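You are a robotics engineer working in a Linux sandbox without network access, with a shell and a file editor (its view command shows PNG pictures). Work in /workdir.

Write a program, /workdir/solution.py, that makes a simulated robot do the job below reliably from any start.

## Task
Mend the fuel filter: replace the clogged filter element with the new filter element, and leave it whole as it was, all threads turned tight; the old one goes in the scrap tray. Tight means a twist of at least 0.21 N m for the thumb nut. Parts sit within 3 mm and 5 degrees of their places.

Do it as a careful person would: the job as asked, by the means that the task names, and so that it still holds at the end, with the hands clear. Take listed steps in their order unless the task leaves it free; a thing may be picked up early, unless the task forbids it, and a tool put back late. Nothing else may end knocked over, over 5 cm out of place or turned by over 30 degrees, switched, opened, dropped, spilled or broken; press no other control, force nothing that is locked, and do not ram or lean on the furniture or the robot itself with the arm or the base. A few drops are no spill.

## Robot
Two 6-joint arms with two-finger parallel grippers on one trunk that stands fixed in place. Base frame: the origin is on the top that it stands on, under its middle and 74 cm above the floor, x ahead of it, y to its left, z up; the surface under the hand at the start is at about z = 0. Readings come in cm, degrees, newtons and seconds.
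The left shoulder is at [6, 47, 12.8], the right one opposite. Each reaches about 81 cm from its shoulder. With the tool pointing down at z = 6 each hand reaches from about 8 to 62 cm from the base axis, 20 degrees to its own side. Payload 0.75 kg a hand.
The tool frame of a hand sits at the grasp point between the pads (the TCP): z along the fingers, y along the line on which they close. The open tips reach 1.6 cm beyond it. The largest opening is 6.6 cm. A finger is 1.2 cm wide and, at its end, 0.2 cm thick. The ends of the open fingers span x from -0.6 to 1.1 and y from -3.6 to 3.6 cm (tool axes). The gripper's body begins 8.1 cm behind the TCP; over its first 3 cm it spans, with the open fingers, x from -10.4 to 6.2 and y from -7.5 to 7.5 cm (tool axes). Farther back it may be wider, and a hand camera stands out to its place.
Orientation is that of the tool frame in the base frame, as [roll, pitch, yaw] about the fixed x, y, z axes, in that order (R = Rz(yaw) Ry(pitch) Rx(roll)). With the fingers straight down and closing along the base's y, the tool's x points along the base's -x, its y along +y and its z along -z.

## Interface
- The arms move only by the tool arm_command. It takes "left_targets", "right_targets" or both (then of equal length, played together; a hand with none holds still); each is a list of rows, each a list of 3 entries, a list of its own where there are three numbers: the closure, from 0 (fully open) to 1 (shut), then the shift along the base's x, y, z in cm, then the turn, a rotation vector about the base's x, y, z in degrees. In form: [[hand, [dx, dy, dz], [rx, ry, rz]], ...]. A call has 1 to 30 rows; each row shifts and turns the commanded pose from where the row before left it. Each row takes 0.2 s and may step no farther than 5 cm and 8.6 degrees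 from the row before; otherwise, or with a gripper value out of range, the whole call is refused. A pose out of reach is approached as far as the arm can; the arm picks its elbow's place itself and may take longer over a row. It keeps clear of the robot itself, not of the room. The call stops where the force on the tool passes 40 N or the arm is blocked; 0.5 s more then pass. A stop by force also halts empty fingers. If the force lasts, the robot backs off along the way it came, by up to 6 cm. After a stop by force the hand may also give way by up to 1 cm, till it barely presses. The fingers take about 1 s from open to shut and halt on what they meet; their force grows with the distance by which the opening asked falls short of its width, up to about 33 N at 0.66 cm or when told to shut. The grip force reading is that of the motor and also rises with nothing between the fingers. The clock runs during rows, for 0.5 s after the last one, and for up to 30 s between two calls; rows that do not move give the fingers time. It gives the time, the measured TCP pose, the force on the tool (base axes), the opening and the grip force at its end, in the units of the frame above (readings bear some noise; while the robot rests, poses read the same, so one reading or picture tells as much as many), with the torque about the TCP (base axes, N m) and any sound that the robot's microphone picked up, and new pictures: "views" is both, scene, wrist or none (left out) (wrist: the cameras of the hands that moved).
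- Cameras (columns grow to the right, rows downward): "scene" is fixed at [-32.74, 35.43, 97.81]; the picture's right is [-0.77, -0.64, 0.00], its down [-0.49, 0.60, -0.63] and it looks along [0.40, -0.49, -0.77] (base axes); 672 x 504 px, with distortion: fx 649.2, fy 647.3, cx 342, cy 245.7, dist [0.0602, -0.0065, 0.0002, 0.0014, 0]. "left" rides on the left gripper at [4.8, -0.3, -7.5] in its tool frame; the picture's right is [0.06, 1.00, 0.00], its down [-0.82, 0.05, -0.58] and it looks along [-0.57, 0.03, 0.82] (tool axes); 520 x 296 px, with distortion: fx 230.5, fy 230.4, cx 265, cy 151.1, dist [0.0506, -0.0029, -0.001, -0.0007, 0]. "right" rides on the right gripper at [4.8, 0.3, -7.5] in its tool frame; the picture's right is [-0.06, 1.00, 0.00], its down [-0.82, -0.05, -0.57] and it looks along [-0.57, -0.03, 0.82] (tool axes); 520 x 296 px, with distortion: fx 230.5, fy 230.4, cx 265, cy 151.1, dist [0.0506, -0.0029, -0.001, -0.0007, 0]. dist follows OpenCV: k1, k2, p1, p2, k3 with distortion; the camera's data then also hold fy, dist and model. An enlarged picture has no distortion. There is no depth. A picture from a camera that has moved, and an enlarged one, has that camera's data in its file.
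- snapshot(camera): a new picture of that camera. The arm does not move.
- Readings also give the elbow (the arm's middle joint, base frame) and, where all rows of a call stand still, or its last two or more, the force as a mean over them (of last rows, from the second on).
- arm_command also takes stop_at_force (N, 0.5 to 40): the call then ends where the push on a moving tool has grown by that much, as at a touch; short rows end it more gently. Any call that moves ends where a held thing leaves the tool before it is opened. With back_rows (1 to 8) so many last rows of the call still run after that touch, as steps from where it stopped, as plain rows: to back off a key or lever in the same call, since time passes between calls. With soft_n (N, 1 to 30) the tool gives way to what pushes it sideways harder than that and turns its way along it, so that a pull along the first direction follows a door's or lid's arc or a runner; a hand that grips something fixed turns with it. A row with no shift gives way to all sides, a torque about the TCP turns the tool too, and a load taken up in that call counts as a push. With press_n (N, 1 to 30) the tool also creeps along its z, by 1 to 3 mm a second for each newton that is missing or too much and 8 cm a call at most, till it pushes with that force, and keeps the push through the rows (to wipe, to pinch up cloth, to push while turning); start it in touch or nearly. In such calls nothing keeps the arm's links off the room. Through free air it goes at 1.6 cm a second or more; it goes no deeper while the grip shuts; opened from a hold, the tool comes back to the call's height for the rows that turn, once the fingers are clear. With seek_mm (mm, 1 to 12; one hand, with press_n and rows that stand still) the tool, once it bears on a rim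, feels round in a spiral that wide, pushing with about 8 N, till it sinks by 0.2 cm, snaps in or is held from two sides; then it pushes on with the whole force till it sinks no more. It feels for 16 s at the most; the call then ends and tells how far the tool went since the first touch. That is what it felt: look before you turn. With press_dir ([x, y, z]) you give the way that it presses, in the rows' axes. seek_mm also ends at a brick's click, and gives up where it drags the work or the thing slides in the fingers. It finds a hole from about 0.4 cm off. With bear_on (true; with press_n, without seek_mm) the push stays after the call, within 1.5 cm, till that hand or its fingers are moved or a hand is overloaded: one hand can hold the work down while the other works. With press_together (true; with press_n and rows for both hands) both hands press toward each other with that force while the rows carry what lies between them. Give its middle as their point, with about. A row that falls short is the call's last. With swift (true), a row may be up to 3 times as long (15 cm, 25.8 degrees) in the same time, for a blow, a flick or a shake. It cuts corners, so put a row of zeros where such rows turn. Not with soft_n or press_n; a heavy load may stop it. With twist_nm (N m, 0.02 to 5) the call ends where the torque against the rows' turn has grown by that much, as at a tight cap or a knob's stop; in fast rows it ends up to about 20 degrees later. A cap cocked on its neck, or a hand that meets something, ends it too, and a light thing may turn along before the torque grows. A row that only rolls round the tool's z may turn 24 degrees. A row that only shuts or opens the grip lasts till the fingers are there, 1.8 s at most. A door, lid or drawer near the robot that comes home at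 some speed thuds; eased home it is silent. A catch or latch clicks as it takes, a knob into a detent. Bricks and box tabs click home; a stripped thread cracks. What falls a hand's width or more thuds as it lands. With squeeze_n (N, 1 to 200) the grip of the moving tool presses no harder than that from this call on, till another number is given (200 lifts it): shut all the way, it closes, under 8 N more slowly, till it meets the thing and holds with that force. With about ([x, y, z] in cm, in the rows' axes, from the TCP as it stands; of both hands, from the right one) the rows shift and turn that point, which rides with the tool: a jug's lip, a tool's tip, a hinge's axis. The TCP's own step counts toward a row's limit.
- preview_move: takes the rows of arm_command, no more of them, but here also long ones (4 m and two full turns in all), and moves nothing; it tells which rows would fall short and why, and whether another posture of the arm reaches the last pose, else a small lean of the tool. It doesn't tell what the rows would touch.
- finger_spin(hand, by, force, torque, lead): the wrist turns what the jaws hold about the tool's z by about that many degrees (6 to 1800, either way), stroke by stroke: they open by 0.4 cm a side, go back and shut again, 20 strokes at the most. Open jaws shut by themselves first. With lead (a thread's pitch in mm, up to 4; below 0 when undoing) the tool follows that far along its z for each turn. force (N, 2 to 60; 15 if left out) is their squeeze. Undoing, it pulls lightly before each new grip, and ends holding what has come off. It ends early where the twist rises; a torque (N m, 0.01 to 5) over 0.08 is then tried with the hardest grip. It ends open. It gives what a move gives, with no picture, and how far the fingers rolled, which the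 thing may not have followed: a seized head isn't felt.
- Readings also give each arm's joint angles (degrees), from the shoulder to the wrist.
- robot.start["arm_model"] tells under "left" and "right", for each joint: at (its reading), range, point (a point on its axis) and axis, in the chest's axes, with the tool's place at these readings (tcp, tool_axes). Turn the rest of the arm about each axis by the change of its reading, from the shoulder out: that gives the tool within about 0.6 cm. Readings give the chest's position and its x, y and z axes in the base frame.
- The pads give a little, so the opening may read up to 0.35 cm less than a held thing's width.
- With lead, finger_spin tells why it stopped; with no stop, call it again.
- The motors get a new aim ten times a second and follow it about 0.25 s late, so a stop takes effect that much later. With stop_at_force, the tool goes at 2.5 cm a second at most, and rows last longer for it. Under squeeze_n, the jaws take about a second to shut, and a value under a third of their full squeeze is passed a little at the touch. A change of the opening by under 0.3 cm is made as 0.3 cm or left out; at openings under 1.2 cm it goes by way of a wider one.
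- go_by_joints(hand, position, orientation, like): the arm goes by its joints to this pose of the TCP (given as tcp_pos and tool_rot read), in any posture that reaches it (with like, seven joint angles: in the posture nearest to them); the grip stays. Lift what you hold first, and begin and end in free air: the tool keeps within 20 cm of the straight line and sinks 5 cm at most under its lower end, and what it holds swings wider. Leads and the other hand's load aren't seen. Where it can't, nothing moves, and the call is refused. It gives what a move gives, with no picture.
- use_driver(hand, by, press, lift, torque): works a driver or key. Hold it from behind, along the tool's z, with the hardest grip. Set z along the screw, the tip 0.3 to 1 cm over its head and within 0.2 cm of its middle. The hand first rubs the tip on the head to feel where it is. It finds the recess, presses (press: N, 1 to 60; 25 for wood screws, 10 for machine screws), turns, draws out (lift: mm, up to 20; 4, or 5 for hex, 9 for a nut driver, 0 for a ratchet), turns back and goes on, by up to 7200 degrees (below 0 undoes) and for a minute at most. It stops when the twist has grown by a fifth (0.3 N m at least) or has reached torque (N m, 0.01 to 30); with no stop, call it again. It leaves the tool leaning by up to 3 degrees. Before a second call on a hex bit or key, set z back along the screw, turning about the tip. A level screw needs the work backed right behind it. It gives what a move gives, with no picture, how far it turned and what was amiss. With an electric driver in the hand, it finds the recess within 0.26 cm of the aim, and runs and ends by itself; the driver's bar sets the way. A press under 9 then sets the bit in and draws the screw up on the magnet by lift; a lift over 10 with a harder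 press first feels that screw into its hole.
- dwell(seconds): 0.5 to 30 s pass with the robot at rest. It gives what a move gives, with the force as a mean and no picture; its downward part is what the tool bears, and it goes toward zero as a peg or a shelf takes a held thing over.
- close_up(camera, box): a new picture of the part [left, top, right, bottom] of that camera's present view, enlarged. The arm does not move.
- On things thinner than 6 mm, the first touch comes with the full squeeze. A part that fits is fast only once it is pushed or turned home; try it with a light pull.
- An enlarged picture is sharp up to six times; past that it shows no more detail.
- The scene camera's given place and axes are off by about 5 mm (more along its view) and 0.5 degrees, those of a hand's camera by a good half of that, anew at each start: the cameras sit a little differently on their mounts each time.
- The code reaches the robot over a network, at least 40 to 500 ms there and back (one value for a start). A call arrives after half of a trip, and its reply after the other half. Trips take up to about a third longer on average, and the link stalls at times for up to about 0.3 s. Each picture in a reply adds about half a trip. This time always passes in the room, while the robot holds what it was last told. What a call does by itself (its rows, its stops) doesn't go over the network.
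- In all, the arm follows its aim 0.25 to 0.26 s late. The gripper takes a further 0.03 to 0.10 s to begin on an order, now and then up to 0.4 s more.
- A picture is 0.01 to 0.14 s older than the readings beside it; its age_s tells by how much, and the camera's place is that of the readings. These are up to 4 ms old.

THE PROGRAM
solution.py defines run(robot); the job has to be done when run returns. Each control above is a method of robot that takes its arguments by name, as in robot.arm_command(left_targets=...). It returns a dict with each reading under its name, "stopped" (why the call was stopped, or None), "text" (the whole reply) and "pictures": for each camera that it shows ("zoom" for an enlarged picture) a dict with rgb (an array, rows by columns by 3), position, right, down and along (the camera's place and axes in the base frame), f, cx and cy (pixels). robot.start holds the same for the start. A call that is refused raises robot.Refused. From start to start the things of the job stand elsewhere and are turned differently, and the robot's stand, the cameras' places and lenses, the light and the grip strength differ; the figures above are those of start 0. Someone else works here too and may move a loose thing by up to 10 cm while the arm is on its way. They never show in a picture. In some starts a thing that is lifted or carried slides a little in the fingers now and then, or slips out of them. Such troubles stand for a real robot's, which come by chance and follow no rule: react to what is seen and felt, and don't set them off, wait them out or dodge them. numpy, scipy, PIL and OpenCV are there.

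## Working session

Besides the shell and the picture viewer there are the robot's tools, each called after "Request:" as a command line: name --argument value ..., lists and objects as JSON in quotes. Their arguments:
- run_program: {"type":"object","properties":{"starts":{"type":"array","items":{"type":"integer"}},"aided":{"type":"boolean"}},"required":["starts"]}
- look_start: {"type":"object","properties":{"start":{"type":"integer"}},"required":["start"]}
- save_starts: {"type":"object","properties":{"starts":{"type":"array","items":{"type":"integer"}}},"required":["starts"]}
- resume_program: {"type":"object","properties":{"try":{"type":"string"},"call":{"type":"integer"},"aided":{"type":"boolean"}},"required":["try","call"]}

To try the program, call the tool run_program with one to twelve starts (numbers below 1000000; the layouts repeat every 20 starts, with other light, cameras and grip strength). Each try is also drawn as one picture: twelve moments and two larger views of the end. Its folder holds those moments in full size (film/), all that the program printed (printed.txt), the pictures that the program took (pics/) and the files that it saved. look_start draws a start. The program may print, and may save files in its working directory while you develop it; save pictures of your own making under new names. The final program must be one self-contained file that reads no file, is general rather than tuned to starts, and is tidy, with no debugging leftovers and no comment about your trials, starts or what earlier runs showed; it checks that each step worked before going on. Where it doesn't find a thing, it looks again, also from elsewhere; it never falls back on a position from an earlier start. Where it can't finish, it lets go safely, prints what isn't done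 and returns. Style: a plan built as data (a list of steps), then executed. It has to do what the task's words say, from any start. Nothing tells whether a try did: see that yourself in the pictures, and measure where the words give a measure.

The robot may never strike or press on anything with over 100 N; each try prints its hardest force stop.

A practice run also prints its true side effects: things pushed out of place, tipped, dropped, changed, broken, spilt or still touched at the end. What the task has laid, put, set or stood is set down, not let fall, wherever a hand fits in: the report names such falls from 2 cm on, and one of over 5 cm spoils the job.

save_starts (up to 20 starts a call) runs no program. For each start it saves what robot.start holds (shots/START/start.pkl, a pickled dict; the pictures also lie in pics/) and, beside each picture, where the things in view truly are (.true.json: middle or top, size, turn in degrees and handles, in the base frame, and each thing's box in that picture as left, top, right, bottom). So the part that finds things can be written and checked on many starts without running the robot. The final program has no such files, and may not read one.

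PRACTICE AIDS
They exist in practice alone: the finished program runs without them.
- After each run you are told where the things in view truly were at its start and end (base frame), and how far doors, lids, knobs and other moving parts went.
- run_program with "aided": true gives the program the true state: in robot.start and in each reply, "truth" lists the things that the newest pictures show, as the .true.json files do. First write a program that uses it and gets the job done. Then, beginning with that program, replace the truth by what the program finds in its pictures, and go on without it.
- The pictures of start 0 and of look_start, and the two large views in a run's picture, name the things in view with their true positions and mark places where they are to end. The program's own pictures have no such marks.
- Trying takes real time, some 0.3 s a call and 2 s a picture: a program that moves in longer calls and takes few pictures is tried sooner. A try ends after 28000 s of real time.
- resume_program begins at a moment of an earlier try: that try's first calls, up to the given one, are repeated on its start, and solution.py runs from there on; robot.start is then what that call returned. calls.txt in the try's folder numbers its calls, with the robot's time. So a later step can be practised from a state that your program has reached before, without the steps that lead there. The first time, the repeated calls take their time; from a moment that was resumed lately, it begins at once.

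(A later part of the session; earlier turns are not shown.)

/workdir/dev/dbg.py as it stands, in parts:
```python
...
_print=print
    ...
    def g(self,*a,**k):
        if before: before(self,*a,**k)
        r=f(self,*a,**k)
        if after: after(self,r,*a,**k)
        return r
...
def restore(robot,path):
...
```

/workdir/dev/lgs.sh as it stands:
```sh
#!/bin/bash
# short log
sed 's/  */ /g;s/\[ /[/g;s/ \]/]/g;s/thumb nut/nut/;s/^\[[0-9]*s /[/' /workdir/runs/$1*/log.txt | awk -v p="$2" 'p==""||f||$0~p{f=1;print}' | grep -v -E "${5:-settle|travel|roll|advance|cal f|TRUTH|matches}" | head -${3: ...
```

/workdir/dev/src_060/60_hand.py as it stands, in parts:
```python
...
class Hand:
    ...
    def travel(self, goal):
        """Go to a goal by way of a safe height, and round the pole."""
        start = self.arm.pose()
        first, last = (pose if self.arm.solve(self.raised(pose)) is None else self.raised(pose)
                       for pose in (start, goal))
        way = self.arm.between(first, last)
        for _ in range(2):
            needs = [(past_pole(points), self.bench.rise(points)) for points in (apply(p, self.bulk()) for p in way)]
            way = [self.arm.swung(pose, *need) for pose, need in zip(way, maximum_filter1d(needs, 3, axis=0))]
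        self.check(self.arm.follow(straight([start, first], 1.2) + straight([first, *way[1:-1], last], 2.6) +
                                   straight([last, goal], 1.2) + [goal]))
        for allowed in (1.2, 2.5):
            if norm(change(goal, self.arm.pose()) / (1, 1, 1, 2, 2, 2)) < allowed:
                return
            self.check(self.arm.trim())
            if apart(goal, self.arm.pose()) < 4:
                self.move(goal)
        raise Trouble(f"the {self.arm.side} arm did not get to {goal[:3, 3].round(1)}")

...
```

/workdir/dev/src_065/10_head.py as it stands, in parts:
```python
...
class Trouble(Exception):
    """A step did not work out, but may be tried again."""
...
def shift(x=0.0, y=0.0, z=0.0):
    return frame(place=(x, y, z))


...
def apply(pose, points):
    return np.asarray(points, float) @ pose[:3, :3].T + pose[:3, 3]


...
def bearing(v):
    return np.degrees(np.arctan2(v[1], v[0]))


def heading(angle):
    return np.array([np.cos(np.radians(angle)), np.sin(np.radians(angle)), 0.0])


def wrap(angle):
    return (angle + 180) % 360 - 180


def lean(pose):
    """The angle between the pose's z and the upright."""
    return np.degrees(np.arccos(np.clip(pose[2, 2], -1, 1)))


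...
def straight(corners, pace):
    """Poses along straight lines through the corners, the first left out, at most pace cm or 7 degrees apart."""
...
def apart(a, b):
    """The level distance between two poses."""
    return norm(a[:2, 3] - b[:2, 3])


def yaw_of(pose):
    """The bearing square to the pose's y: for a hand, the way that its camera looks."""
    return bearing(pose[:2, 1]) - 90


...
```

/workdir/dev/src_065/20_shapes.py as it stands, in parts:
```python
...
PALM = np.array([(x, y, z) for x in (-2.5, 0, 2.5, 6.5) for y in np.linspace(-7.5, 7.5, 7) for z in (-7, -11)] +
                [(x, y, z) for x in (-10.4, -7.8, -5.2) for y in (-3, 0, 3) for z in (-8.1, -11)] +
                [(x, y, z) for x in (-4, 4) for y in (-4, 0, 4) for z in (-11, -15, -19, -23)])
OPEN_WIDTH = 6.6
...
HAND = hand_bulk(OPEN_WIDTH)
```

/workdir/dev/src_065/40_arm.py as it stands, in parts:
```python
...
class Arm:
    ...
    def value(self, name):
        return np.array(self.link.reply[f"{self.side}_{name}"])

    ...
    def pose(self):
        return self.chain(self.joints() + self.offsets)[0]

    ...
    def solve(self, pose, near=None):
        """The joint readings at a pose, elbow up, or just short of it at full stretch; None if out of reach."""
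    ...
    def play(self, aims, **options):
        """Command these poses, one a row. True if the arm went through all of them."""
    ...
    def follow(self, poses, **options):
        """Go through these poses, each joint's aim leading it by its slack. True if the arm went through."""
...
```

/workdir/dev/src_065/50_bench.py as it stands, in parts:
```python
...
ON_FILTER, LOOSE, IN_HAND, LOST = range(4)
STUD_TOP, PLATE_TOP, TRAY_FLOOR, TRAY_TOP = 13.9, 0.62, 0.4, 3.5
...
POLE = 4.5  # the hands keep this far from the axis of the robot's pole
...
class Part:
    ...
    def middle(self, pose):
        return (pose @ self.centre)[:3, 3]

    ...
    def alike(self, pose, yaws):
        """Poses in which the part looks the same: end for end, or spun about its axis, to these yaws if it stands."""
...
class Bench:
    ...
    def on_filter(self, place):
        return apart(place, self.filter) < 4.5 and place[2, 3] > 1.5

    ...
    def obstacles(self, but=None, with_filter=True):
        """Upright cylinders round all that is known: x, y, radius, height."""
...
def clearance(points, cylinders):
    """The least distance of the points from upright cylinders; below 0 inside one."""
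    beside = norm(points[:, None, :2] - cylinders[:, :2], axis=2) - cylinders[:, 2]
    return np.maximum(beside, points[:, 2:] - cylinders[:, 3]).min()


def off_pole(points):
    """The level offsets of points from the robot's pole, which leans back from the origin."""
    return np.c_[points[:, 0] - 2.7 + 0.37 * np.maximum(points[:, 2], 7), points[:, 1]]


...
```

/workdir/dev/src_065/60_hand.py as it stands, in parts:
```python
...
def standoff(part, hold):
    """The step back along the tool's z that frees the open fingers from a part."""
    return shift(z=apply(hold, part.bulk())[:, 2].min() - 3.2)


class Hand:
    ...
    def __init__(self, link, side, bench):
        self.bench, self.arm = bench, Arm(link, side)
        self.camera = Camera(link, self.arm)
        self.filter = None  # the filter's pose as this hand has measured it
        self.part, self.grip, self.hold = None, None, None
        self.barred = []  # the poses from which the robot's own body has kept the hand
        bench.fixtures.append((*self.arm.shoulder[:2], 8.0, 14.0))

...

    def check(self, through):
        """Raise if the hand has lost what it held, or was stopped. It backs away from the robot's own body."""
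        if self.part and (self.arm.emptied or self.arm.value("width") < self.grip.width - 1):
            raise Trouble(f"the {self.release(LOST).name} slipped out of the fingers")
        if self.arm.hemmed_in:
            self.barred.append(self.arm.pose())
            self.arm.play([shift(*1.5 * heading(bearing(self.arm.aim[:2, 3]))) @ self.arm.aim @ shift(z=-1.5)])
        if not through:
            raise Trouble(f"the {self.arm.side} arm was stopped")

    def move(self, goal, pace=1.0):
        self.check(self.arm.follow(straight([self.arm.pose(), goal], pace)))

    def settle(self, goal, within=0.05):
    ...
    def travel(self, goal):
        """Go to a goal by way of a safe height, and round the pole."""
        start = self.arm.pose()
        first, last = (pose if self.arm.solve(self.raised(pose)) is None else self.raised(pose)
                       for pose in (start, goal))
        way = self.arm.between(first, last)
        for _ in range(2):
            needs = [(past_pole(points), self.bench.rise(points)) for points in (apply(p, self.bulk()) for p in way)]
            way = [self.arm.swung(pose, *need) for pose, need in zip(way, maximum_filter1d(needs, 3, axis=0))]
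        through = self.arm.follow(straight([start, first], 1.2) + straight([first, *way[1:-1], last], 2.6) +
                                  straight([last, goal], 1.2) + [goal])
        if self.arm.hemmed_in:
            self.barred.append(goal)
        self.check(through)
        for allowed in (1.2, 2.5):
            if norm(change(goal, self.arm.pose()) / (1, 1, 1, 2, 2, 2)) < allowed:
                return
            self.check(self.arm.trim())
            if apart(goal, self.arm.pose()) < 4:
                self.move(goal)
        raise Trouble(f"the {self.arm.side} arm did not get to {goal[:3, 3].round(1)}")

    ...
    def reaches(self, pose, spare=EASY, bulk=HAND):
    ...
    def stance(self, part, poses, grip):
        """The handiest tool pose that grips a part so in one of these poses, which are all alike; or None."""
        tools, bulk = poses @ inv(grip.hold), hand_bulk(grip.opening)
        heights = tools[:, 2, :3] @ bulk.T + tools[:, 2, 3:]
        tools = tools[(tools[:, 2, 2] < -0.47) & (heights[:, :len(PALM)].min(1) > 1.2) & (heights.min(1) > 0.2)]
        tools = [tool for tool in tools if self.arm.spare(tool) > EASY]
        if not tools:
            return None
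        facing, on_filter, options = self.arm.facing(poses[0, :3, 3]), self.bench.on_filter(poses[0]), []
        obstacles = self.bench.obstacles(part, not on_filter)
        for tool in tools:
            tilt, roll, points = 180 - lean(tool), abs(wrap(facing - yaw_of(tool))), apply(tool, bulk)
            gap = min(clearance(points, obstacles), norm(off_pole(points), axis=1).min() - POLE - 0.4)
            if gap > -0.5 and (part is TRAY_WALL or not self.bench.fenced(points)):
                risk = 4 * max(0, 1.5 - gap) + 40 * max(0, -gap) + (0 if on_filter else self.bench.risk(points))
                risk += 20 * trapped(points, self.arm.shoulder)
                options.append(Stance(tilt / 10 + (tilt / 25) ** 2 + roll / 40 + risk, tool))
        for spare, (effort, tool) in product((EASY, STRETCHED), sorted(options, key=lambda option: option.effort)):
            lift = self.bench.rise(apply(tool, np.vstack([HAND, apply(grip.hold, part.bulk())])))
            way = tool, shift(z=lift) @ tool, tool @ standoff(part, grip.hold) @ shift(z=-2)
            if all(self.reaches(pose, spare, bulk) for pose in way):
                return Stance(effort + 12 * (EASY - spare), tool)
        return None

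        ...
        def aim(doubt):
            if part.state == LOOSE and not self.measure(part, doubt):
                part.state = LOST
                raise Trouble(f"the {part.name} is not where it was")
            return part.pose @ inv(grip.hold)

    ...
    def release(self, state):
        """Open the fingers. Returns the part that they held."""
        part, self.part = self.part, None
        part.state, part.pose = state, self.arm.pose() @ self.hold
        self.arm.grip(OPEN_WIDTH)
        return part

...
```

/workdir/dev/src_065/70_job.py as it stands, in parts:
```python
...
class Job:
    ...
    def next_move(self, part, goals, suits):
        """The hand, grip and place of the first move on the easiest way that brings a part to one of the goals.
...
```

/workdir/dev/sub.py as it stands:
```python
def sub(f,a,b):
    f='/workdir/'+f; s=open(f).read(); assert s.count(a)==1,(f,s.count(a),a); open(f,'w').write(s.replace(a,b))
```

```bash
cd /workdir && dev/lgs.sh 066_start3116 "===== put the new" 70 190 "settle|travel|roll|cal f|matches|judge|measure|hold "
```

```text
[#244] ===== put the new element in
[#244] next move new element right grip tilt 0 w 5.3 to [10.98 -9.49 5.9] lean 0 to 0 goal cpu 0.6
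[#259] advance -> None n 9 end [-0.05 0.04 0.09] Fz [1, 2, 1, 2, 2, 1, 1, 1, 1] Fxy [0.7 0.9]
[#266] closed new element 5.24 32.5
[#268] released new element 3 [9.89 -23.77 7.32] lean 0 to -91
[#268] PRINT put the new element in: the new element slipped out of the fingers
[#276] inspected new element [9.9 -24.3 4.1] True [9.8 -24.13 4.1] lean 0 to -162 true [10.8, -24.6, 4.1] tilt 0 yaw -28.0
[#276] next move new element right grip tilt 0 w 5.3 to [10.98 -9.49 5.9] lean 0 to 0 goal cpu 0.6
[#292] advance -> None n 9 end [0.07 0.04 -0.02] Fz [1, 2, 0, 2, 1, 1, 0, 1, 1] Fxy [0.3 0.4]
[#299] closed new element 5.15 33.1
[#301] SOUND heard thud
[#301] DROP new element [10.38 -13.86 20.48] lean 3 to -101 filter [10.98 -9.49]
[#302] released new element 3 [10.38 -13.86 20.48] lean 3 to -101
[#302] PRINT put the new element in: the new element slipped out of the fingers
[#304] TRUTH moved new filter element [10.8 -24.6 4.1] -> [9. -23.1 2.7] tilt 90
[#308] inspected new element [10.98 -9.49 5.9] False true [9.0, -23.1, 2.7] tilt 90 yaw -25.0
[#320] inspected new element [8.1 -22.5 2.7] True [7.99 -22.63 2.7] lean 90 to 65 true [9.0, -23.1, 2.7] tilt 90 yaw -25.0
[#320] next move new element right grip tilt -60 w 5.3 to [15. -33. 4.1] lean 0 to 0 STOP cpu 4.7
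[#339] advance -> None n 12 end [-0.02 0. -0.01] Fz [1, 1, 0, 2, 0, 1, 1, 1, 1, 1, 1, 0] Fxy [0. 0.8]
[#346] closed new element 5.3 32.7
[#361] advance -> -0.1 n 6 end [0.03 0. -0.1] Fz [0, 0, 1, 1, 1, 11] Fxy [-2.9 1.3]
[#363] released new element 1 [15.08 -32.99 4.02] lean 0 to 167
[#367] TRUTH moved new filter element [15.8 -33.1 7.] -> [16.4 -33.5 4.1] tilt 0
[#371] inspected new element [15.08 -32.99 4.1] True [15.47 -33.21 4.1] lean 0 to -99 true [16.4, -33.5, 4.1] tilt 0 yaw 27.0
[#371] next move new element right grip tilt 0 w 5.3 to [10.98 -9.49 5.9] lean 0 to 0 goal cpu 0.8
[#389] advance -> None n 9 end [0.01 0.02 0.02] Fz [1, 0, 2, 1, 2, 0, 1, 1, 1] Fxy [-1.2 -1.1]
[#396] closed new element 5.3 33.2
[#443] advance -> 0.08 n 33 end [0.05 0.02 0.08] Fz [1, 0, 0, 1, 1, 1, 1, 1, 0, 0, 1, 0, 0, 0, 1, 1, 0, 0, -1, 1, 0, 0, 0, 0, 1, 1, 0, 1, -1, 1, 0, 0, 7] Fxy [-0.5 -0.3]
[#445] released new element 0 [11.03 -9.46 5.98] lean 0 to 175
[#448] TRUTH moved new filter element [11.5 -10.2 19.4] -> [12. -10. 5.9] tilt 0
[#448] seated new element True [(0.88, [0.03, 0.12, -0.05, -0.36, 0.1, -0.02]), (0.66, [0.0, -0.08, 0.05, 1.37, -0.24, -0.0])] true [12.0, -10.0, 5.9] tilt 0 yaw 53.0
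[#448] ===== put the cover on
[#448] next move cover right grip tilt 0 w 3.1 to [10.98 -9.49 9.7] lean 0 to 0 goal cpu 0.4
[#463] advance -> None n 8 end [-0.1 0.06 -0.09] Fz [1, 1, 1, 1, 2, 1, 1, 2] Fxy [-0.3 -0.1]
[#468] closed cover 3.13 32.7
[#470] SOUND heard thud
[#470] DROP cover [17.56 -17.44 17.83] lean 0 to -119 filter [10.98 -9.49]
[#471] released cover 3 [17.56 -17.44 17.83] lean 0 to -119
[#471] PRINT put the cover on: the cover slipped out of the fingers
[#473] TRUTH moved filter cover [21.4 -25.2 2.9] -> [24. -27.3 3.2] tilt 139
[#477] inspected cover [10.98 -9.49 9.7] False true [24.0, -27.3, 3.2] tilt 139 yaw 164.0
[#485] inspected cover [22.2 -26.4 3.18] True [23.1 -26.93 3.18] lean 139 to -62 true [24.0, -27.3, 3.2] tilt 139 yaw 164.0
[#485] next move cover right grip tilt -140 w 0.4 to [0. -28.5 3.7] lean 90 to 0 STOP cpu 6.1
[#506] advance -> None n 13 end [-0.06 0.02 -0.02] Fz [0, 1, 1, 2, 2, 2, 1, 1, 2, 2, 2, 1, 2] Fxy [-0.5 -0.2]
[#507] TRUTH moved leaflet [33.9 -0.4 13.3] -> [34.4 0. 13.3] tilt 0
[#510] closed cover 0.35 33.2
[#525] advance -> -0.17 n 6 end [-0. 0.01 -0.17] Fz [0, -1, 0, -1, 0, 9] Fxy [0.1 0.7]
[#527] released cover 1 [-0. -28.49 3.5] lean 90 to 0
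[#531] TRUTH moved filter cover [1.3 -28.9 6.6] -> [1.3 -29.3 3.7] tilt 90
[#535] inspected cover [-0. -28.49 3.7] True [0.35 -28.87 3.7] lean 90 to -0 true [1.3, -29.3, 3.7] tilt 90 yaw -90.0
[#535] next move cover right grip tilt 50 w 3.1 to [31.5 -30. 2.9] lean 0 to 0 STOP cpu 7.8
[#556] advance -> None n 14 end [0.04 -0. 0.01] Fz [0, 1, -1, 1, 0, 0, 1, 0, 1, 0, 2, 1, 0, 1] Fxy [0.2 0.1]
[#563] closed cover 3.05 33.6
[#579] advance -> 0.17 n 6 end [0.33 0.22 0.17] Fz [-1, 0, 1, 0, 3, 10] Fxy [-3.5 -1.8]
[#581] released cover 1 [31.92 -29.74 3.12] lean 1 to -151
[#584] TRUTH moved filter cover [32.1 -30.8 5.6] -> [32.7 -30. 2.9] tilt 0
[#588] inspected cover [31.92 -29.74 2.9] True [31.92 -29.79 2.9] lean 1 to -179 true [32.7, -30.0, 2.9] tilt 0 yaw -26.0
[#588] next move cover right grip tilt 0 w 3.1 to [10.98 -9.49 9.7] lean 0 to 0 goal cpu 0.6
[#605] advance -> None n 8 end [0.03 -0.01 -0.04] Fz [1, 1, 1, 1, 0, 1, 2, 1] Fxy [0.8 0.2]
[#607] closed cover 3.13 32.9
[#642] advance -> 0.07 n 21 end [0.03 0.06 0.07] Fz [-1, 0, 0, 0, 0, 1, -1, 0, 0, 0, 0, 0, -1, -1, 0, 0, 0, 0, 0, -1, 12] Fxy [-0.9 -2.]
[#644] released cover 0 [11. -9.42 9.78] lean 1 to -101
[#647] TRUTH moved filter cover [11.8 -9.9 18.3] -> [12. -10. 9.7] tilt 0
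[#647] seated cover True [(0.87, [-0.01, 0.02, -0.01, 0.08, -0.01, -0.09]), (0.74, [-0.03, -0.01, 0.05, -0.38, 0.24, -0.0])] true [12.0, -10.0, 9.7] tilt 0 yaw 27.0
[#647] ===== start the nut on its thread
[#647] next move nut right grip tilt 0 w 3.1 to [10.98 -9.49 14.8] lean 0 to 0 goal cpu 0.4
[#665] advance -> None n 7 end [-0.03 -0.06 -0.05] Fz [1, 2, 2, 0, 1, 2, 2] Fxy [-0.4 0.5]
[#667] closed nut 3.11 33.2
[#679] advance -> 0.06 n 3 end [-0.01 -0.04 0.06] Fz [1, 0, 10] Fxy [-0.3 -1.4]
[#681] pull [1.3 3.3 -20.2]
```

```bash
cd /workdir && dev/lgs.sh 066_start3112 "===== start the thumb" 70 230 "settle|roll|cal f|matches|judge"
```

```text
(no output)
```

```bash
cd /workdir && for r in runs/066_* runs/061_*; do echo "$r: $(grep -E "DROP|SOUND" $r/log.txt | sed -E 's/^\[[0-9]+s #([0-9]+)\] /\1 /; s/  */ /g; s/lean.*//; s/SOUND heard //; s/\[ ?[-0-9. ]* ([-0-9.]+) ?\]/z\1/' | tr '\n' ';')"; done; dev/lgs.sh 066_start3116 "===== set the cover" 40 190 "settle|travel|roll|cal f|matches|judge|measure|hold "
```

```text
runs/066_start3112: 122 thud;122 DROP thumb nut z16.84 ;154 DROP cover z19.29 ;293 DROP new element z20.7 ;
runs/066_start3113: 
runs/066_start3114: 237 thud;237 DROP new element z20.24 ;347 DROP cover z9.19 ;
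runs/066_start3115: 368 DROP cover z18.97 ;397 DROP cover z18.11 ;427 thud;427 DROP cover z20.93 ;467 thud;
runs/066_start3116: 179 thud;179 DROP cover z18.38 ;301 thud;301 DROP new element z20.48 ;470 thud;470 DROP cover z17.83 ;
runs/066_start3117: 106 thud;106 DROP thumb nut z9.81 ;340 thud;340 DROP thumb nut z13.82 ;471 thud;471 DROP thumb nut z14.43 ;
runs/066_start3118: 264 thud;264 DROP new element z18.88 ;291 DROP new element z10.3 ;317 DROP new element z20.02 ;
runs/066_start3119: 146 DROP cover z5.96 ;277 DROP new element z6.44 ;306 thud;306 DROP new element z14.32 ;
runs/066_start3120: 128 thud;128 DROP thumb nut z11.66 ;249 thud;249 DROP new element z18.67 ;277 DROP new element z17.65 ;
runs/066_start3123: 113 thud;143 DROP cover z18.02 ;173 DROP cover z7.11 ;320 DROP cover z11.19 ;
runs/066_start3126: 141 thud;141 DROP thumb nut z13.1 ;273 DROP new element z6.88 ;376 thud;376 DROP cover z13.28 ;
runs/066_start3128: 136 thud;136 DROP cover z9.56 ;222 DROP new element z16.32 ;434 thud;434 DROP thumb nut z17.1 ;
runs/061_start3100: 304 thud;304 DROP cover z20.84 ;397 thud;397 DROP thumb nut z11.84 ;528 thud;528 DROP thumb nut z12.41 ;
runs/061_start3101: 137 thud;137 DROP thumb nut z16.49 ;270 DROP new element z12.75 ;436 DROP thumb nut z10.96 ;
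runs/061_start3102: 
runs/061_start3103: 213 thud;213 DROP clogged element z15.91 ;
runs/061_start3104: 319 thud;319 DROP cover z17.12 ;
runs/061_start3105: 307 DROP cover z9.48 ;
runs/061_start3106: 225 DROP clogged element z9.39 ;379 DROP cover z18.94 ;491 DROP thumb nut z10.82 ;
runs/061_start3107: 192 DROP clogged element z13.41 ;227 thud;227 DROP clogged element z17.24 ;259 DROP clogged element z18.88 ;
runs/061_start3108: 143 DROP cover z13.99 ;166 DROP cover z17.93 ;396 thud;396 DROP cover z12.94 ;
runs/061_start3109: 108 thud;108 DROP thumb nut z13.24 ;177 DROP clogged element z13.55 ;210 thud;210 DROP clogged element z20.12 ;
runs/061_start3110: 133 DROP thumb nut z3.51 ;163 DROP cover z6.1 ;246 thud;246 DROP new element z16.61 ;
runs/061_start3111: 128 DROP thumb nut z3.74 ;157 DROP cover z5.81 ;191 DROP clogged element z10.38 ;
[#138] ===== set the cover aside
[#138] next move cover right grip tilt 0 w 3.1 to [21. -30. 2.9] lean 0 to 0 goal cpu 0.6
[#150] advance -> None n 8 end [-0.08 -0.04 -0.] Fz [2, 2, 0, 1, 0, 0, 0, 1] Fxy [0.4 0.8]
[#155] closed cover 3.11 33.2
[#157] released cover 3 [11.02 -9.23 12.11] lean 0 to -113
[#157] PRINT set the cover aside: the cover slipped out of the fingers
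[#163] inspected cover [10.98 -9.49 9.7] True [10.93 -9.54 9.61] lean 0 to -82 true [11.9, -10.0, 9.7] tilt 0 yaw -88.0
[#163] next move cover right grip tilt 0 w 3.1 to [21. -30. 2.9] lean 0 to 0 goal cpu 0.4
[#176] advance -> None n 8 end [0. 0.01 -0.05] Fz [1, 2, 2, 2, 1, 2, 1, 1] Fxy [-0.9 1.2]
[#177] closed cover 3.1 32.9
[#179] SOUND heard thud
[#179] DROP cover [19.3 -21.35 18.38] lean 0 to 98 filter [10.98 -9.49]
[#180] released cover 3 [19.3 -21.35 18.38] lean 0 to 98
[#180] PRINT set the cover aside: the cover slipped out of the fingers
[#182] TRUTH moved filter cover [11.9 -10. 9.7] -> [21.4 -25.2 2.9] tilt 0
[#182] TRUTH moved leaflet [33.6 -0.6 13.3] -> [33.9 -0.4 13.3] tilt 0
[#188] inspected cover [20.7 -24.6 2.9] True [20.49 -24.86 2.9] lean 0 to 152 true [21.4, -25.2, 2.9] tilt 0 yaw -97.0
[#188] ===== put the clogged element in the scrap tray
[#192] tray [14.1 11.1 0.] 90.0 [[15.0, 11.0, 0.4], -90.0]
[#192] next move clogged element right grip tilt 20 w 5.3 to [14.1 9.6 4.5] lean 0 to 0 goal cpu 1.9
[#208] advance -> None n 11 end [-0.09 -0.06 -0.07] Fz [0, 1, 1, 1, 2, 1, 1, 1, 2, 0, 2] Fxy [0.5 -0.1]
[#214] closed clogged element 5.26 32.6
[#236] advance -> 0.02 n 13 end [0.19 0.21 0.02] Fz [0, 0, 1, 2, 1, 0, 0, 0, 1, 1, 0, 0, 8] Fxy [0.3 -0.5]
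[#238] released clogged element 1 [14.26 9.84 4.6] lean 1 to -114
[#241] TRUTH moved clogged filter element [14.6 9.1 11.6] -> [15.4 9.5 4.5] tilt 0
[#243] tray [14.1 11.1 0.] 90.0 [[15.0, 11.0, 0.4], -90.0]
[#244] ===== put the new element in
[#244] next move new element right grip tilt 0 w 5.3 to [10.98 -9.49 5.9] lean 0 to 0 goal cpu 0.6
[#259] advance -> None n 9 end [-0.05 0.04 0.09] Fz [1, 2, 1, 2, 2, 1, 1, 1, 1] Fxy [0.7 0.9]
[#266] closed new element 5.24 32.5
[#268] released new element 3 [9.89 -23.77 7.32] lean 0 to -91
[#268] PRINT put the new element in: the new element slipped out of the fingers
[#276] inspected new element [9.9 -24.3 4.1] True [9.8 -24.13 4.1] lean 0 to -162 true [10.8, -24.6, 4.1] tilt 0 yaw -28.0
[#276] next move new element right grip tilt 0 w 5.3 to [10.98 -9.49 5.9] lean 0 to 0 goal cpu 0.6
[#292] advance -> None n 9 end [0.07 0.04 -0.02] Fz [1, 2, 0, 2, 1, 1, 0, 1, 1] Fxy [0.3 0.4]
[#299] closed new element 5.15 33.1
[#301] SOUND heard thud
[#301] DROP new element [10.38 -13.86 20.48] lean 3 to -101 filter [10.98 -9.49]
[#302] released new element 3 [10.38 -13.86 20.48] lean 3 to -101
[#302] PRINT put the new element in: the new element slipped out of the fingers
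```

```bash
cd /workdir && dev/lgs.sh 066_start3112 "===== start the" 70 230 "settle|roll|cal f|matches|judge"
```

```text
[#496] ===== start the nut on its thread
[#496] next move nut left grip tilt -40 w 3.1 to [13.5 24. 0.9] lean 0 to 0 STOP cpu 7.4
[#498] STOPPED arm_command stopped in row 28 (left hand): the force on the tool passed its limit at 47 N (the readings are from after the stop); the commanded pose is now the measured one
[#498] PRINT start the nut on its thread: the left arm was stopped
[#498] next move nut left grip tilt -40 w 3.1 to [13.5 24. 0.9] lean 0 to 0 STOP cpu 6.1
[#502] STOPPED arm_command stopped in row 2 (left hand): the arm was blocked (hand on something outside); the commanded pose is now the measured one
[#502] PRINT start the nut on its thread: the left arm was stopped
[#502] next move nut left grip tilt -40 w 3.1 to [13.5 24. 0.9] lean 0 to 0 STOP cpu 6.0
[#504] STOPPED arm_command stopped in row 15 (left hand): the force on the tool passed its limit at 56 N (the readings are from after the stop); the commanded pose is now the measured one
[#504] PRINT start the nut on its thread: the left arm was stopped
[#504] next move nut left grip tilt -40 w 3.1 to [13.5 24. 0.9] lean 0 to 0 STOP cpu 5.9
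[#506] STOPPED arm_command stopped in row 12 (left hand): the force on the tool passed its limit at 51 N (the readings are from after the stop); the commanded pose is now the measured one
[#506] PRINT start the nut on its thread: the left arm was stopped
[#506] next move nut left grip tilt -40 w 3.1 to [13.5 24. 0.9] lean 0 to 0 STOP cpu 6.6
[#508] STOPPED arm_command stopped in row 13 (left hand): the arm was blocked (hand on something outside); the commanded pose is now the measured one
[#508] PRINT start the nut on its thread: the left arm was stopped
[#508] next move nut left grip tilt -40 w 3.1 to [13.5 24. 0.9] lean 0 to 0 STOP cpu 7.5
[#512] travel left [12.92 2.05 5.77] tilt 50 j6 -120 err [-0.24 -0.14 1.41 -1.55 -0.12 -0.45]
[#514] measure nut 2.5 True (0.99, [0.07, -0.07, 0.07, -0.1, 0.28, -0.88]) [7.77 0.13 1.68] lean 90 to 19 true [8.5, 0.2, 1.6] tilt 90 yaw -71.0
[#515] STOPPED arm_command stopped in row 3 (left hand): the arm was blocked (hand on something outside); the commanded pose is now the measured one
[#515] PRINT start the nut on its thread: the left arm was stopped
[#515] next move nut left grip tilt 70 w 3.1 to [13.5 24. 1.61] lean 90 to -90 STOP cpu 6.3
[#518] travel left [10.4 1.01 8.13] tilt 20 j6 90 err [-0.06 0.01 0.09 0.28 -0.58 0.34]
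[#520] measure nut 2.5 True (0.91, [-0.01, 0.04, -0.06, -0.17, 0.52, 0.65]) [7.76 0.17 1.62] lean 90 to 19 true [8.5, 0.2, 1.6] tilt 90 yaw -71.0
[#525] measure nut 0.8 True (0.84, [-0.01, -0.01, -0.04, -0.14, 0.4, -0.04]) [7.75 0.16 1.57] lean 90 to 19 true [8.5, 0.2, 1.6] tilt 90 yaw -71.0
[#533] advance -> 1.11 n 8 end [0.16 -0.03 1.13] Fz [2, 1, 0, 1, 1, 1, 7, 12] Fxy [-4.8 3.1]
[#534] PRINT start the nut on its thread: the fingers met something on their way to the thumb nut
[#536] travel left [28. 46.98 32.] tilt 0 j6 3 err [-0.19 -0.05 0.16 0.06 -0.17 0.42]
[#538] travel right [6.71 -10.13 22.] tilt 0 j6 -2 err [-0.27 0.43 -0.17 0.09 0.34 0.65]
[#541] travel right [28. -47.02 32.] tilt 0 j6 -2 err [-0.32 0.17 -0.35 0.19 0.33 0.84]
[#542] travel left [16.6 1.9 19.61] tilt 0 j6 -88 err [0.06 -0.07 -0.04 -0.15 -0.36 0.07]
[#544] travel left [7.46 8.99 19.61] tilt 0 j6 3 err [-0.1 -0.07 0.3 -0.27 0.1 0.38]
[#546] travel left [-1.55 12.42 14.39] tilt 40 j6 126 err [0.03 -0.04 0.2 0.1 0.19 -0.02]
[#547] inspected nut [7.8 0. 1.61] True [7.74 0.24 1.61] lean 90 to 20 true [8.5, 0.2, 1.6] tilt 90 yaw -71.0
[#547] next move nut left grip tilt -40 w 3.1 to [13.5 24. 0.9] lean 0 to 0 STOP cpu 7.4
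[#550] STOPPED arm_command stopped in row 13 (left hand): the force on the tool passed its limit at 56 N (the readings are from after the stop); the commanded pose is now the measured one
[#550] PRINT start the nut on its thread: the left arm was stopped
[#550] ===== set down what the hands hold
[#550] ===== take the hands away
[#553] travel left [28. 46.98 32.] tilt 0 j6 3 err [-0.35 0.16 -0.15 -0.32 -0.74 0.74]
[#554] PRINT Not done: start the nut on its thread; turn the thumb nut tight; see that the scrap tray is in its place
```

```bash
cd /workdir && dev/lgs.sh 066_start3116 "===== start the" 60 170 "settle|travel|roll|cal f|matches|judge|measure|hold |closed"; grep -E "released|DROP" runs/066_start3116/log.txt runs/066_start3118/log.txt runs/066_start3123/log.txt | sed 's/  */ /g' | cut -c10-130
```

```text
[#647] ===== start the nut on its thread
[#647] next move nut right grip tilt 0 w 3.1 to [10.98 -9.49 14.8] lean 0 to 0 goal cpu 0.4
[#665] advance -> None n 7 end [-0.03 -0.06 -0.05] Fz [1, 2, 2, 0, 1, 2, 2] Fxy [-0.4 0.5]
[#679] advance -> 0.06 n 3 end [-0.01 -0.04 0.06] Fz [1, 0, 10] Fxy [-0.3 -1.4]
[#681] pull [1.3 3.3 -20.2]
[#682] comes off False 15.65
[#682] ===== turn the nut tight
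[#778] TRUTH moved nut [12.5 -10.1 16.1] -> [12. -10. 13.5] tilt 0
[#778] seated nut True [(0.83, [-0.05, 0.01, -0.0, 0.18, -0.22, -0.09]), (0.94, [0.06, 0.05, 0.02, -0.03, 0.37, 0.0])] true [12.0, -10.0, 13.5] tilt 0 yaw 97.0
[#778] ===== see that the scrap tray is in its place
[#782] tray [14.1 11.1 0.] 90.0 [None, None]
[#782] ===== set down what the hands hold
[#782] ===== take the hands away
[#786] PRINT Done: the filter is whole and tight with the new element, and the old one is in the scrap tray.
start3116/log.txt:[268s #136] released thumb nut 1 [ -1.43 -18.1 0.77] lean 0 to 113
start3116/log.txt:[299s #157] released cover 3 [11.02 -9.23 12.11] lean 0 to -113
start3116/log.txt:[341s #179] DROP cover [ 19.3 -21.35 18.38] lean 0 to 98 filter [10.98 -9.49]
start3116/log.txt:[342s #180] released cover 3 [ 19.3 -21.35 18.38] lean 0 to 98
start3116/log.txt:[447s #238] released clogged element 1 [14.26 9.84 4.6 ] lean 1 to -114
start3116/log.txt:[487s #268] released new element 3 [ 9.89 -23.77 7.32] lean 0 to -91
start3116/log.txt:[542s #301] DROP new element [ 10.38 -13.86 20.48] lean 3 to -101 filter [10.98 -9.49]
start3116/log.txt:[543s #302] released new element 3 [ 10.38 -13.86 20.48] lean 3 to -101
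start3116/log.txt:[674s #363] released new element 1 [ 15.08 -32.99 4.02] lean 0 to 167
start3116/log.txt:[787s #445] released new element 0 [11.03 -9.46 5.98] lean 0 to 175
start3116/log.txt:[824s #470] DROP cover [ 17.56 -17.44 17.83] lean 0 to -119 filter [10.98 -9.49]
start3116/log.txt:[826s #471] released cover 3 [ 17.56 -17.44 17.83] lean 0 to -119
start3116/log.txt:[964s #527] released cover 1 [ -0. -28.49 3.5 ] lean 90 to 0
start3116/log.txt:[1075s #581] released cover 1 [ 31.92 -29.74 3.12] lean 1 to -151
start3116/log.txt:[1177s #644] released cover 0 [11. -9.42 9.78] lean 1 to -101
start3118/log.txt:[245s #118] released thumb nut 1 [ -0. -17.95 0.89] lean 0 to -65
start3118/log.txt:[291s #150] released cover 1 [ 8.95 -25.42 3. ] lean 0 to -88
start3118/log.txt:[360s #197] released clogged element 1 [15.27 11.32 4.65] lean 0 to -103
start3118/log.txt:[397s #225] released new element 3 [ 20.99 -25.71 8.63] lean 1 to -154
start3118/log.txt:[460s #264] DROP new element [12.43 -9.75 18.88] lean 0 to -100 filter [12.49 -9.78]
start3118/log.txt:[461s #265] released new element 3 [12.43 -9.75 18.88] lean 0 to -100
start3118/log.txt:[502s #291] DROP new element [12.46 -9.89 10.3 ] lean 0 to -17 filter [12.49 -9.78]
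start3118/log.txt:[503s #292] released new element 3 [12.46 -9.89 10.3 ] lean 0 to -17
start3118/log.txt:[549s #317] DROP new element [12.68 -9.45 20.02] lean 1 to 33 filter [12.49 -9.78]
start3118/log.txt:[550s #318] released new element 3 [12.68 -9.45 20.02] lean 1 to 33
start3118/log.txt:[637s #390] released new element 0 [12.45 -9.85 6. ] lean 0 to 105
start3118/log.txt:[698s #441] released cover 0 [12.56 -9.73 9.75] lean 0 to 117
start3123/log.txt:[244s #114] released thumb nut 3 [ 26.77 -26.06 12.93] lean 0 to 49
start3123/log.txt:[333s #143] DROP cover [ 27.11 -14.86 18.02] lean 0 to -45 filter [ 26.95 -14.64]
start3123/log.txt:[334s #144] released cover 3 [ 27.11 -14.86 18.02] lean 0 to -45
start3123/log.txt:[385s #173] DROP cover [ 14.86 -25.61 7.11] lean 1 to 67 filter [ 26.95 -14.64]
start3123/log.txt:[386s #174] released cover 3 [ 14.86 -25.61 7.11] lean 1 to 67
start3123/log.txt:[483s #231] released clogged element 1 [29.46 5.12 4.55] lean 0 to -101
start3123/log.txt:[563s #296] released new element 0 [ 26.97 -14.65 5.96] lean 0 to 114
start3123/log.txt:[596s #320] DROP cover [ 14.87 -25.84 11.19] lean 1 to 12 filter [ 26.95 -14.64]
start3123/log.txt:[598s #321] released cover 3 [ 14.87 -25.84 11.19] lean 1 to 12
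start3123/log.txt:[684s #378] released cover 0 [ 26.9 -14.54 9.71] lean 0 to -116
```

View /workdir/runs/066_start3112/film.png

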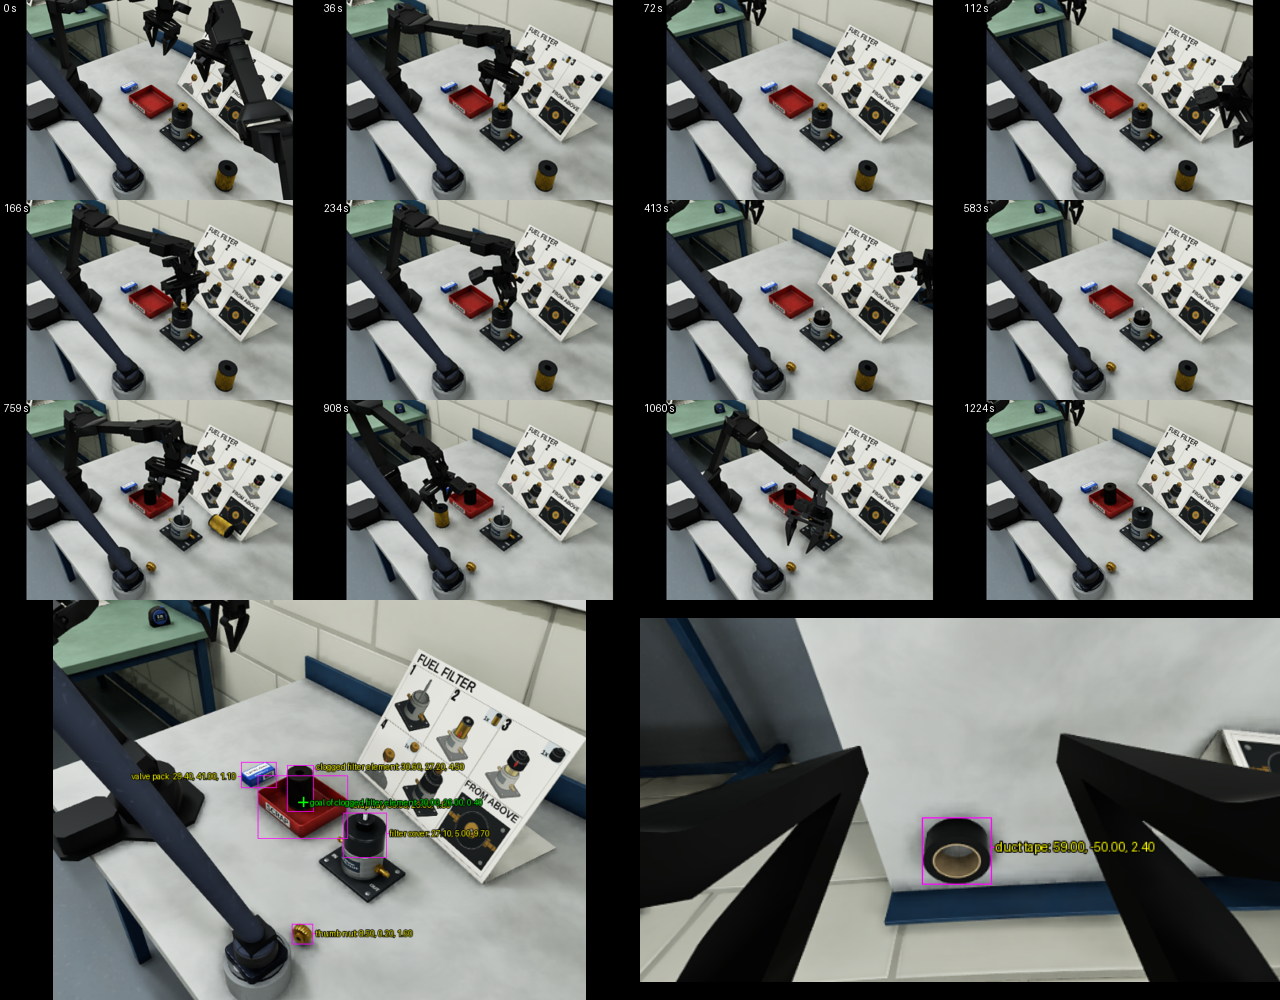

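```bash
cd /workdir && cat > dev/t24.py <<'P'
exec(open('/workdir/dev/feas.py').read().split("if __name__")[0])
job=restore(Rb,'runs/066_start3112/state_496.pkl'); b=job.bench; p=b.parts['nut']
_print(b.filter[:3,3],p.middle(p.pose))
hand,grip,place=job.next_move(p,[b.filter@shift(z=STUD_TOP)],lambda h,g:h is job.main and g.tilt==0)
st=hand.stance(p,hand.alike(p,p.pose),grip); _print(hand.arm.side,grip.tilt,st.effort,st.pose.round(2),place[:3,3],lean(place))
back=standoff(p,grip.hold); ob=b.obstacles(p)
for name,q in(('tool',st.pose),('back',st.pose@back),('goal',st.pose@back@shift(z=-2)),('held up',shift(-.24,-.14,1.41)@st.pose@back@shift(z=-2))):
    pts=apply(q,HAND)
    _print(name,q[:3,3],'gap palm',clearance(pts[:len(PALM)],ob).round(1),'fingers',clearance(pts[len(PALM):],ob).round(1),'stud top in tool',apply(inv(q)@b.filter,(0,0,13.9)),'wrist',apply(q,hand.arm.wrist), hand.arm.solve(q))
S=sorted(((s.effort,h.arm.side,g.tilt,g.width,180-lean(s.pose)) for h in job.hands for A in [h.alike(p,p.pose)] for g in p.grips for s in [h.stance(p,A,g)] if s))
for s in S[:20]: _print(np.round(s[0],1),s[1:])
_print(hand.arm.points,hand.arm.wrist)
P
python3 dev/t24.py; ls runs/066_start3112/pics | sort -n | awk -F_ '$1>=540 && $1<=570' | grep png
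```

```text
[26.26  4.91  0.  ] [7.7  0.2  1.61]
left -40 19.062154725944424 [[ 0.6   0.33 -0.73  9.06]
 [ 0.21 -0.94 -0.26  0.68]
 [-0.77  0.   -0.64  2.37]
 [ 0.    0.    0.    1.  ]] [13.5 24.   0. ] 0.0
tool [9.06 0.68 2.37] gap palm 0.0 fingers 2.6 stud top in tool [  2.39   1.75 -20.93] wrist [23.54  5.8  15.14] [  65.78   33.74   96.6    58.14   65.9  -121.7 ]
back [11.47  1.53  4.49] gap palm -1.3 fingers 5.1 stud top in tool [  2.39   1.75 -17.61] wrist [25.95  6.66 17.26] [  62.53   31.62   95.48   55.71   69.87 -120.48]
goal [12.92  2.05  5.77] gap palm -2.7 fingers 5.5 stud top in tool [  2.39   1.75 -15.61] wrist [27.4   7.17 18.54] [  60.6    30.54   94.48   54.38   72.38 -119.74]
held up [12.68  1.91  7.18] gap palm -1.7 fingers 5.7 stud top in tool [  3.65   1.7  -14.91] wrist [27.16  7.03 19.95] [  60.95   29.08   93.88   54.09   73.42 -117.88]
7.5 ('right', 70, 3.1, np.float64(20.294087474257623))
7.9 ('left', -60, 3.1, np.float64(30.29408747420078))
8.4 ('left', 70, 3.1, np.float64(20.294087474257623))
8.9 ('right', -60, 3.1, np.float64(30.29408747420078))
9.8 ('left', -50, 3.1, np.float64(40.294087474170254))
10.8 ('right', -50, 3.1, np.float64(40.294087474170254))
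19.1 ('left', -40, 3.1, np.float64(50.294087474150245))
23.0 ('right', 60, 3.1, np.float64(30.29408747420075))
24.0 ('left', 60, 3.1, np.float64(30.29408747420075))
39.2 ('right', -40, 3.1, np.float64(50.294087474150245))
[[ 6.   46.98  8.  ]
 [ 6.   46.98 12.8 ]
 [10.53 41.73 42.59]
 [23.26 26.96 47.05]
 [29.63 19.58 49.27]
 [29.48 19.71 38.8 ]] [ -0.01   0.   -19.97]
546_zoom.png
565_zoom.png
```

```bash
cd /workdir && python3 - <<'P'
exec(open('dev/sub.py').read())
sub('src/20_shapes.py',"[(x, y, z) for x in (-4, 4) for y in (-4, 0, 4) for z in (-11, -15, -19, -23)])","[(x, y, z) for x in (-4, 0, 4) for y in (-4, 0, 4) for z in (-11, -15, -19, -23)])")
sub('src/60_hand.py','''        obstacles = self.bench.obstacles(part, not on_filter)
        for tool in tools:
            tilt, roll, points = 180 - lean(tool), abs(wrap(facing - yaw_of(tool))), apply(tool, bulk)
            gap = min(clearance(points, obstacles), norm(off_pole(points), axis=1).min() - POLE - 0.4)
''','''        obstacles, retreat = self.bench.obstacles(part, not on_filter), standoff(part, grip.hold) @ shift(z=-2)
        for tool in tools:
            tilt, roll, points = 180 - lean(tool), abs(wrap(facing - yaw_of(tool))), apply(tool, bulk)
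            gap = min(clearance(points, obstacles), norm(off_pole(points), axis=1).min() - POLE - 0.4,
                      clearance(apply(tool @ retreat, PALM), obstacles) - 1.2)
''')
sub('src/60_hand.py',"way = tool, shift(z=lift) @ tool, tool @ standoff(part, grip.hold) @ shift(z=-2)\n            if all(self.reaches(pose, spare, bulk) for pose in way):","if all(self.reaches(pose, spare, bulk) for pose in (tool, shift(z=lift) @ tool, tool @ retreat)):")
sub('src/60_hand.py','''    def check(self, through):
        """Raise if the hand has lost what it held, or was stopped. It backs away from the robot's own body."""
        if self.part and (self.arm.emptied or self.arm.value("width") < self.grip.width - 1):
            raise Trouble(f"the {self.release(LOST).name} slipped out of the fingers")
        if self.arm.hemmed_in:
            self.barred.append(self.arm.pose())
            self.arm.play([shift(*1.5 * heading(bearing(self.arm.aim[:2, 3]))) @ self.arm.aim @ shift(z=-1.5)])
        if not through:
            raise Trouble(f"the {self.arm.side} arm was stopped")

    def move(self, goal, pace=1.0):
        self.check(self.arm.follow(straight([self.arm.pose(), goal], pace)))
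''','''    def check(self, through, *goals):
        """Raise if the hand has lost what it held, or was stopped. It backs away from the robot's own body."""
        if self.part and (self.arm.emptied or self.arm.value("width") < self.grip.width - 1):
            raise Trouble(f"the {self.release(LOST).name} slipped out of the fingers")
        if not through:
            self.barred += [pose for pose in (self.arm.pose(), *goals) if not self.bench.on_filter(pose)]
            if self.arm.hemmed_in:
                self.arm.play([shift(*1.5 * heading(bearing(self.arm.aim[:2, 3]))) @ self.arm.aim @ shift(z=-1.5)])
            raise Trouble(f"the {self.arm.side} arm was stopped")

    def move(self, goal, pace=1.0):
        self.check(self.arm.follow(straight([self.arm.pose(), goal], pace)), goal)
''')
sub('src/60_hand.py','''        through = self.arm.follow(straight([start, first], 1.2) + straight([first, *way[1:-1], last], 2.6) +
                                  straight([last, goal], 1.2) + [goal])
        if self.arm.hemmed_in:
            self.barred.append(goal)
        self.check(through)
''','''        self.check(self.arm.follow(straight([start, first], 1.2) + straight([first, *way[1:-1], last], 2.6) +
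                                   straight([last, goal], 1.2) + [goal]), goal)
''')
sub('src/60_hand.py',"self.barred = []  # the poses from which the robot's own body has kept the hand","self.barred = []  # the poses at which, or on the way to which, the arm was stopped")
sub('src/50_bench.py',"        return apart(place, self.filter) < 4.5 and place[2, 3] > 1.5","        return self.filter is not None and apart(place, self.filter) < 4.5 and place[2, 3] > 1.5")
P
cat >> dev/t24.py <<'P'
h=job.hands[0]; g=[g for g in p.grips if g.tilt==70][0]; q=h.stance(p,h.alike(p,p.pose),g).pose@shift(z=-1.1); pts=apply(q,HAND); _print(q.round(2))
d=np.maximum(norm(pts[:,None,:2]-ob[:,:2],axis=2)-ob[:,2],pts[:,2:]-ob[:,3]); 
for k in np.argsort(d.min(1))[:5]: _print(HAND[k],pts[k],d[k].min().round(1),ob[d[k].argmin()])
k=norm(off_pole(pts),axis=1).argmin(); _print('pole',HAND[k],pts[k],norm(off_pole(pts),axis=1).min())
P
python3 dev/t24.py; python3 mont.py 2 1 runs/066_start3112/pics/546_zoom.png runs/066_start3112/pics/565_zoom.png; ls runs/066_start3112/pics | sort -n | grep png | tail -14
```

```text
[26.26  4.91  0.  ] [7.7  0.2  1.61]
left -60 9.148013340394957 [[ 0.81  0.33 -0.48  8.72]
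 [ 0.29 -0.94 -0.17  0.56]
 [-0.5   0.   -0.86  2.64]
 [ 0.    0.    0.    1.  ]] [14.14 12.86  1.61] 90.0
tool [8.72 0.56 2.64] gap palm 3.0 fingers 2.5 stud top in tool [  9.85   1.75 -18.8 ] wrist [18.21  3.92 19.89] [  73.03   28.43   95.17   37.81   57.89 -102.7 ]
back [10.43  1.17  5.75] gap palm 1.2 fingers 4.3 stud top in tool [  9.85   1.75 -15.2 ] wrist [19.92  4.52 23.  ] [  70.7    25.29   93.7    36.11   62.82 -101.61]
goal [11.38  1.5   7.48] gap palm 2.2 fingers 5.3 stud top in tool [  9.85   1.75 -13.2 ] wrist [20.87  4.86 24.73] [  69.41   23.78   92.52   35.3    65.69 -101.05]
held up [11.14  1.36  8.89] gap palm 2.4 fingers 5.0 stud top in tool [ 10.8    1.7  -12.12] wrist [20.63  4.72 26.14] [ 69.76  22.75  91.24  34.86  67.46 -99.42]
9.1 ('left', -60, 3.1, np.float64(30.29408747420078))
10.1 ('right', -60, 3.1, np.float64(30.29408747420078))
13.5 ('right', 70, 3.1, np.float64(20.294087474257623))
14.5 ('left', 70, 3.1, np.float64(20.294087474257623))
[[ 6.   46.98  8.  ]
 [ 6.   46.98 12.8 ]
 [10.53 41.73 42.59]
 [23.26 26.96 47.05]
 [29.63 19.58 49.27]
 [29.48 19.71 38.8 ]] [ -0.01   0.   -19.97]
[[-0.88 -0.33 -0.33  8.82]
 [-0.31  0.94 -0.12  0.6 ]
 [ 0.35  0.   -0.94  3.76]
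 [ 0.    0.    0.    1.  ]]
[-10.4  -3.  -11. ] [22.62  2.3  10.47] 0.6 [26.26  4.91  3.9  10.9 ]
[-10.4   0.  -11. ] [21.61  5.12 10.47] 0.8 [26.26  4.91  3.9  10.9 ]
[-10.4  -3.   -8.1] [21.67  1.96  7.75] 1.6 [26.26  4.91  3.9  10.9 ]
[-10.4   0.   -8.1] [20.67  4.79  7.75] 1.7 [26.26  4.91  3.9  10.9 ]
[-10.4   3.  -11. ] [20.61  7.95 10.47] 2.5 [26.26  4.91  3.9  10.9 ]
pole [ 6.5  2.5 -7. ] [ 4.53  1.73 12.58] 6.711200000858656
439_zoom.png
481_zoom.png
485_zoom.png
487_zoom.png
499_zoom.png
509_zoom.png
546_zoom.png
565_zoom.png
572_zoom.png
577_zoom.png
591_right.png
596_zoom.png
598_zoom.png
600_zoom.png
```

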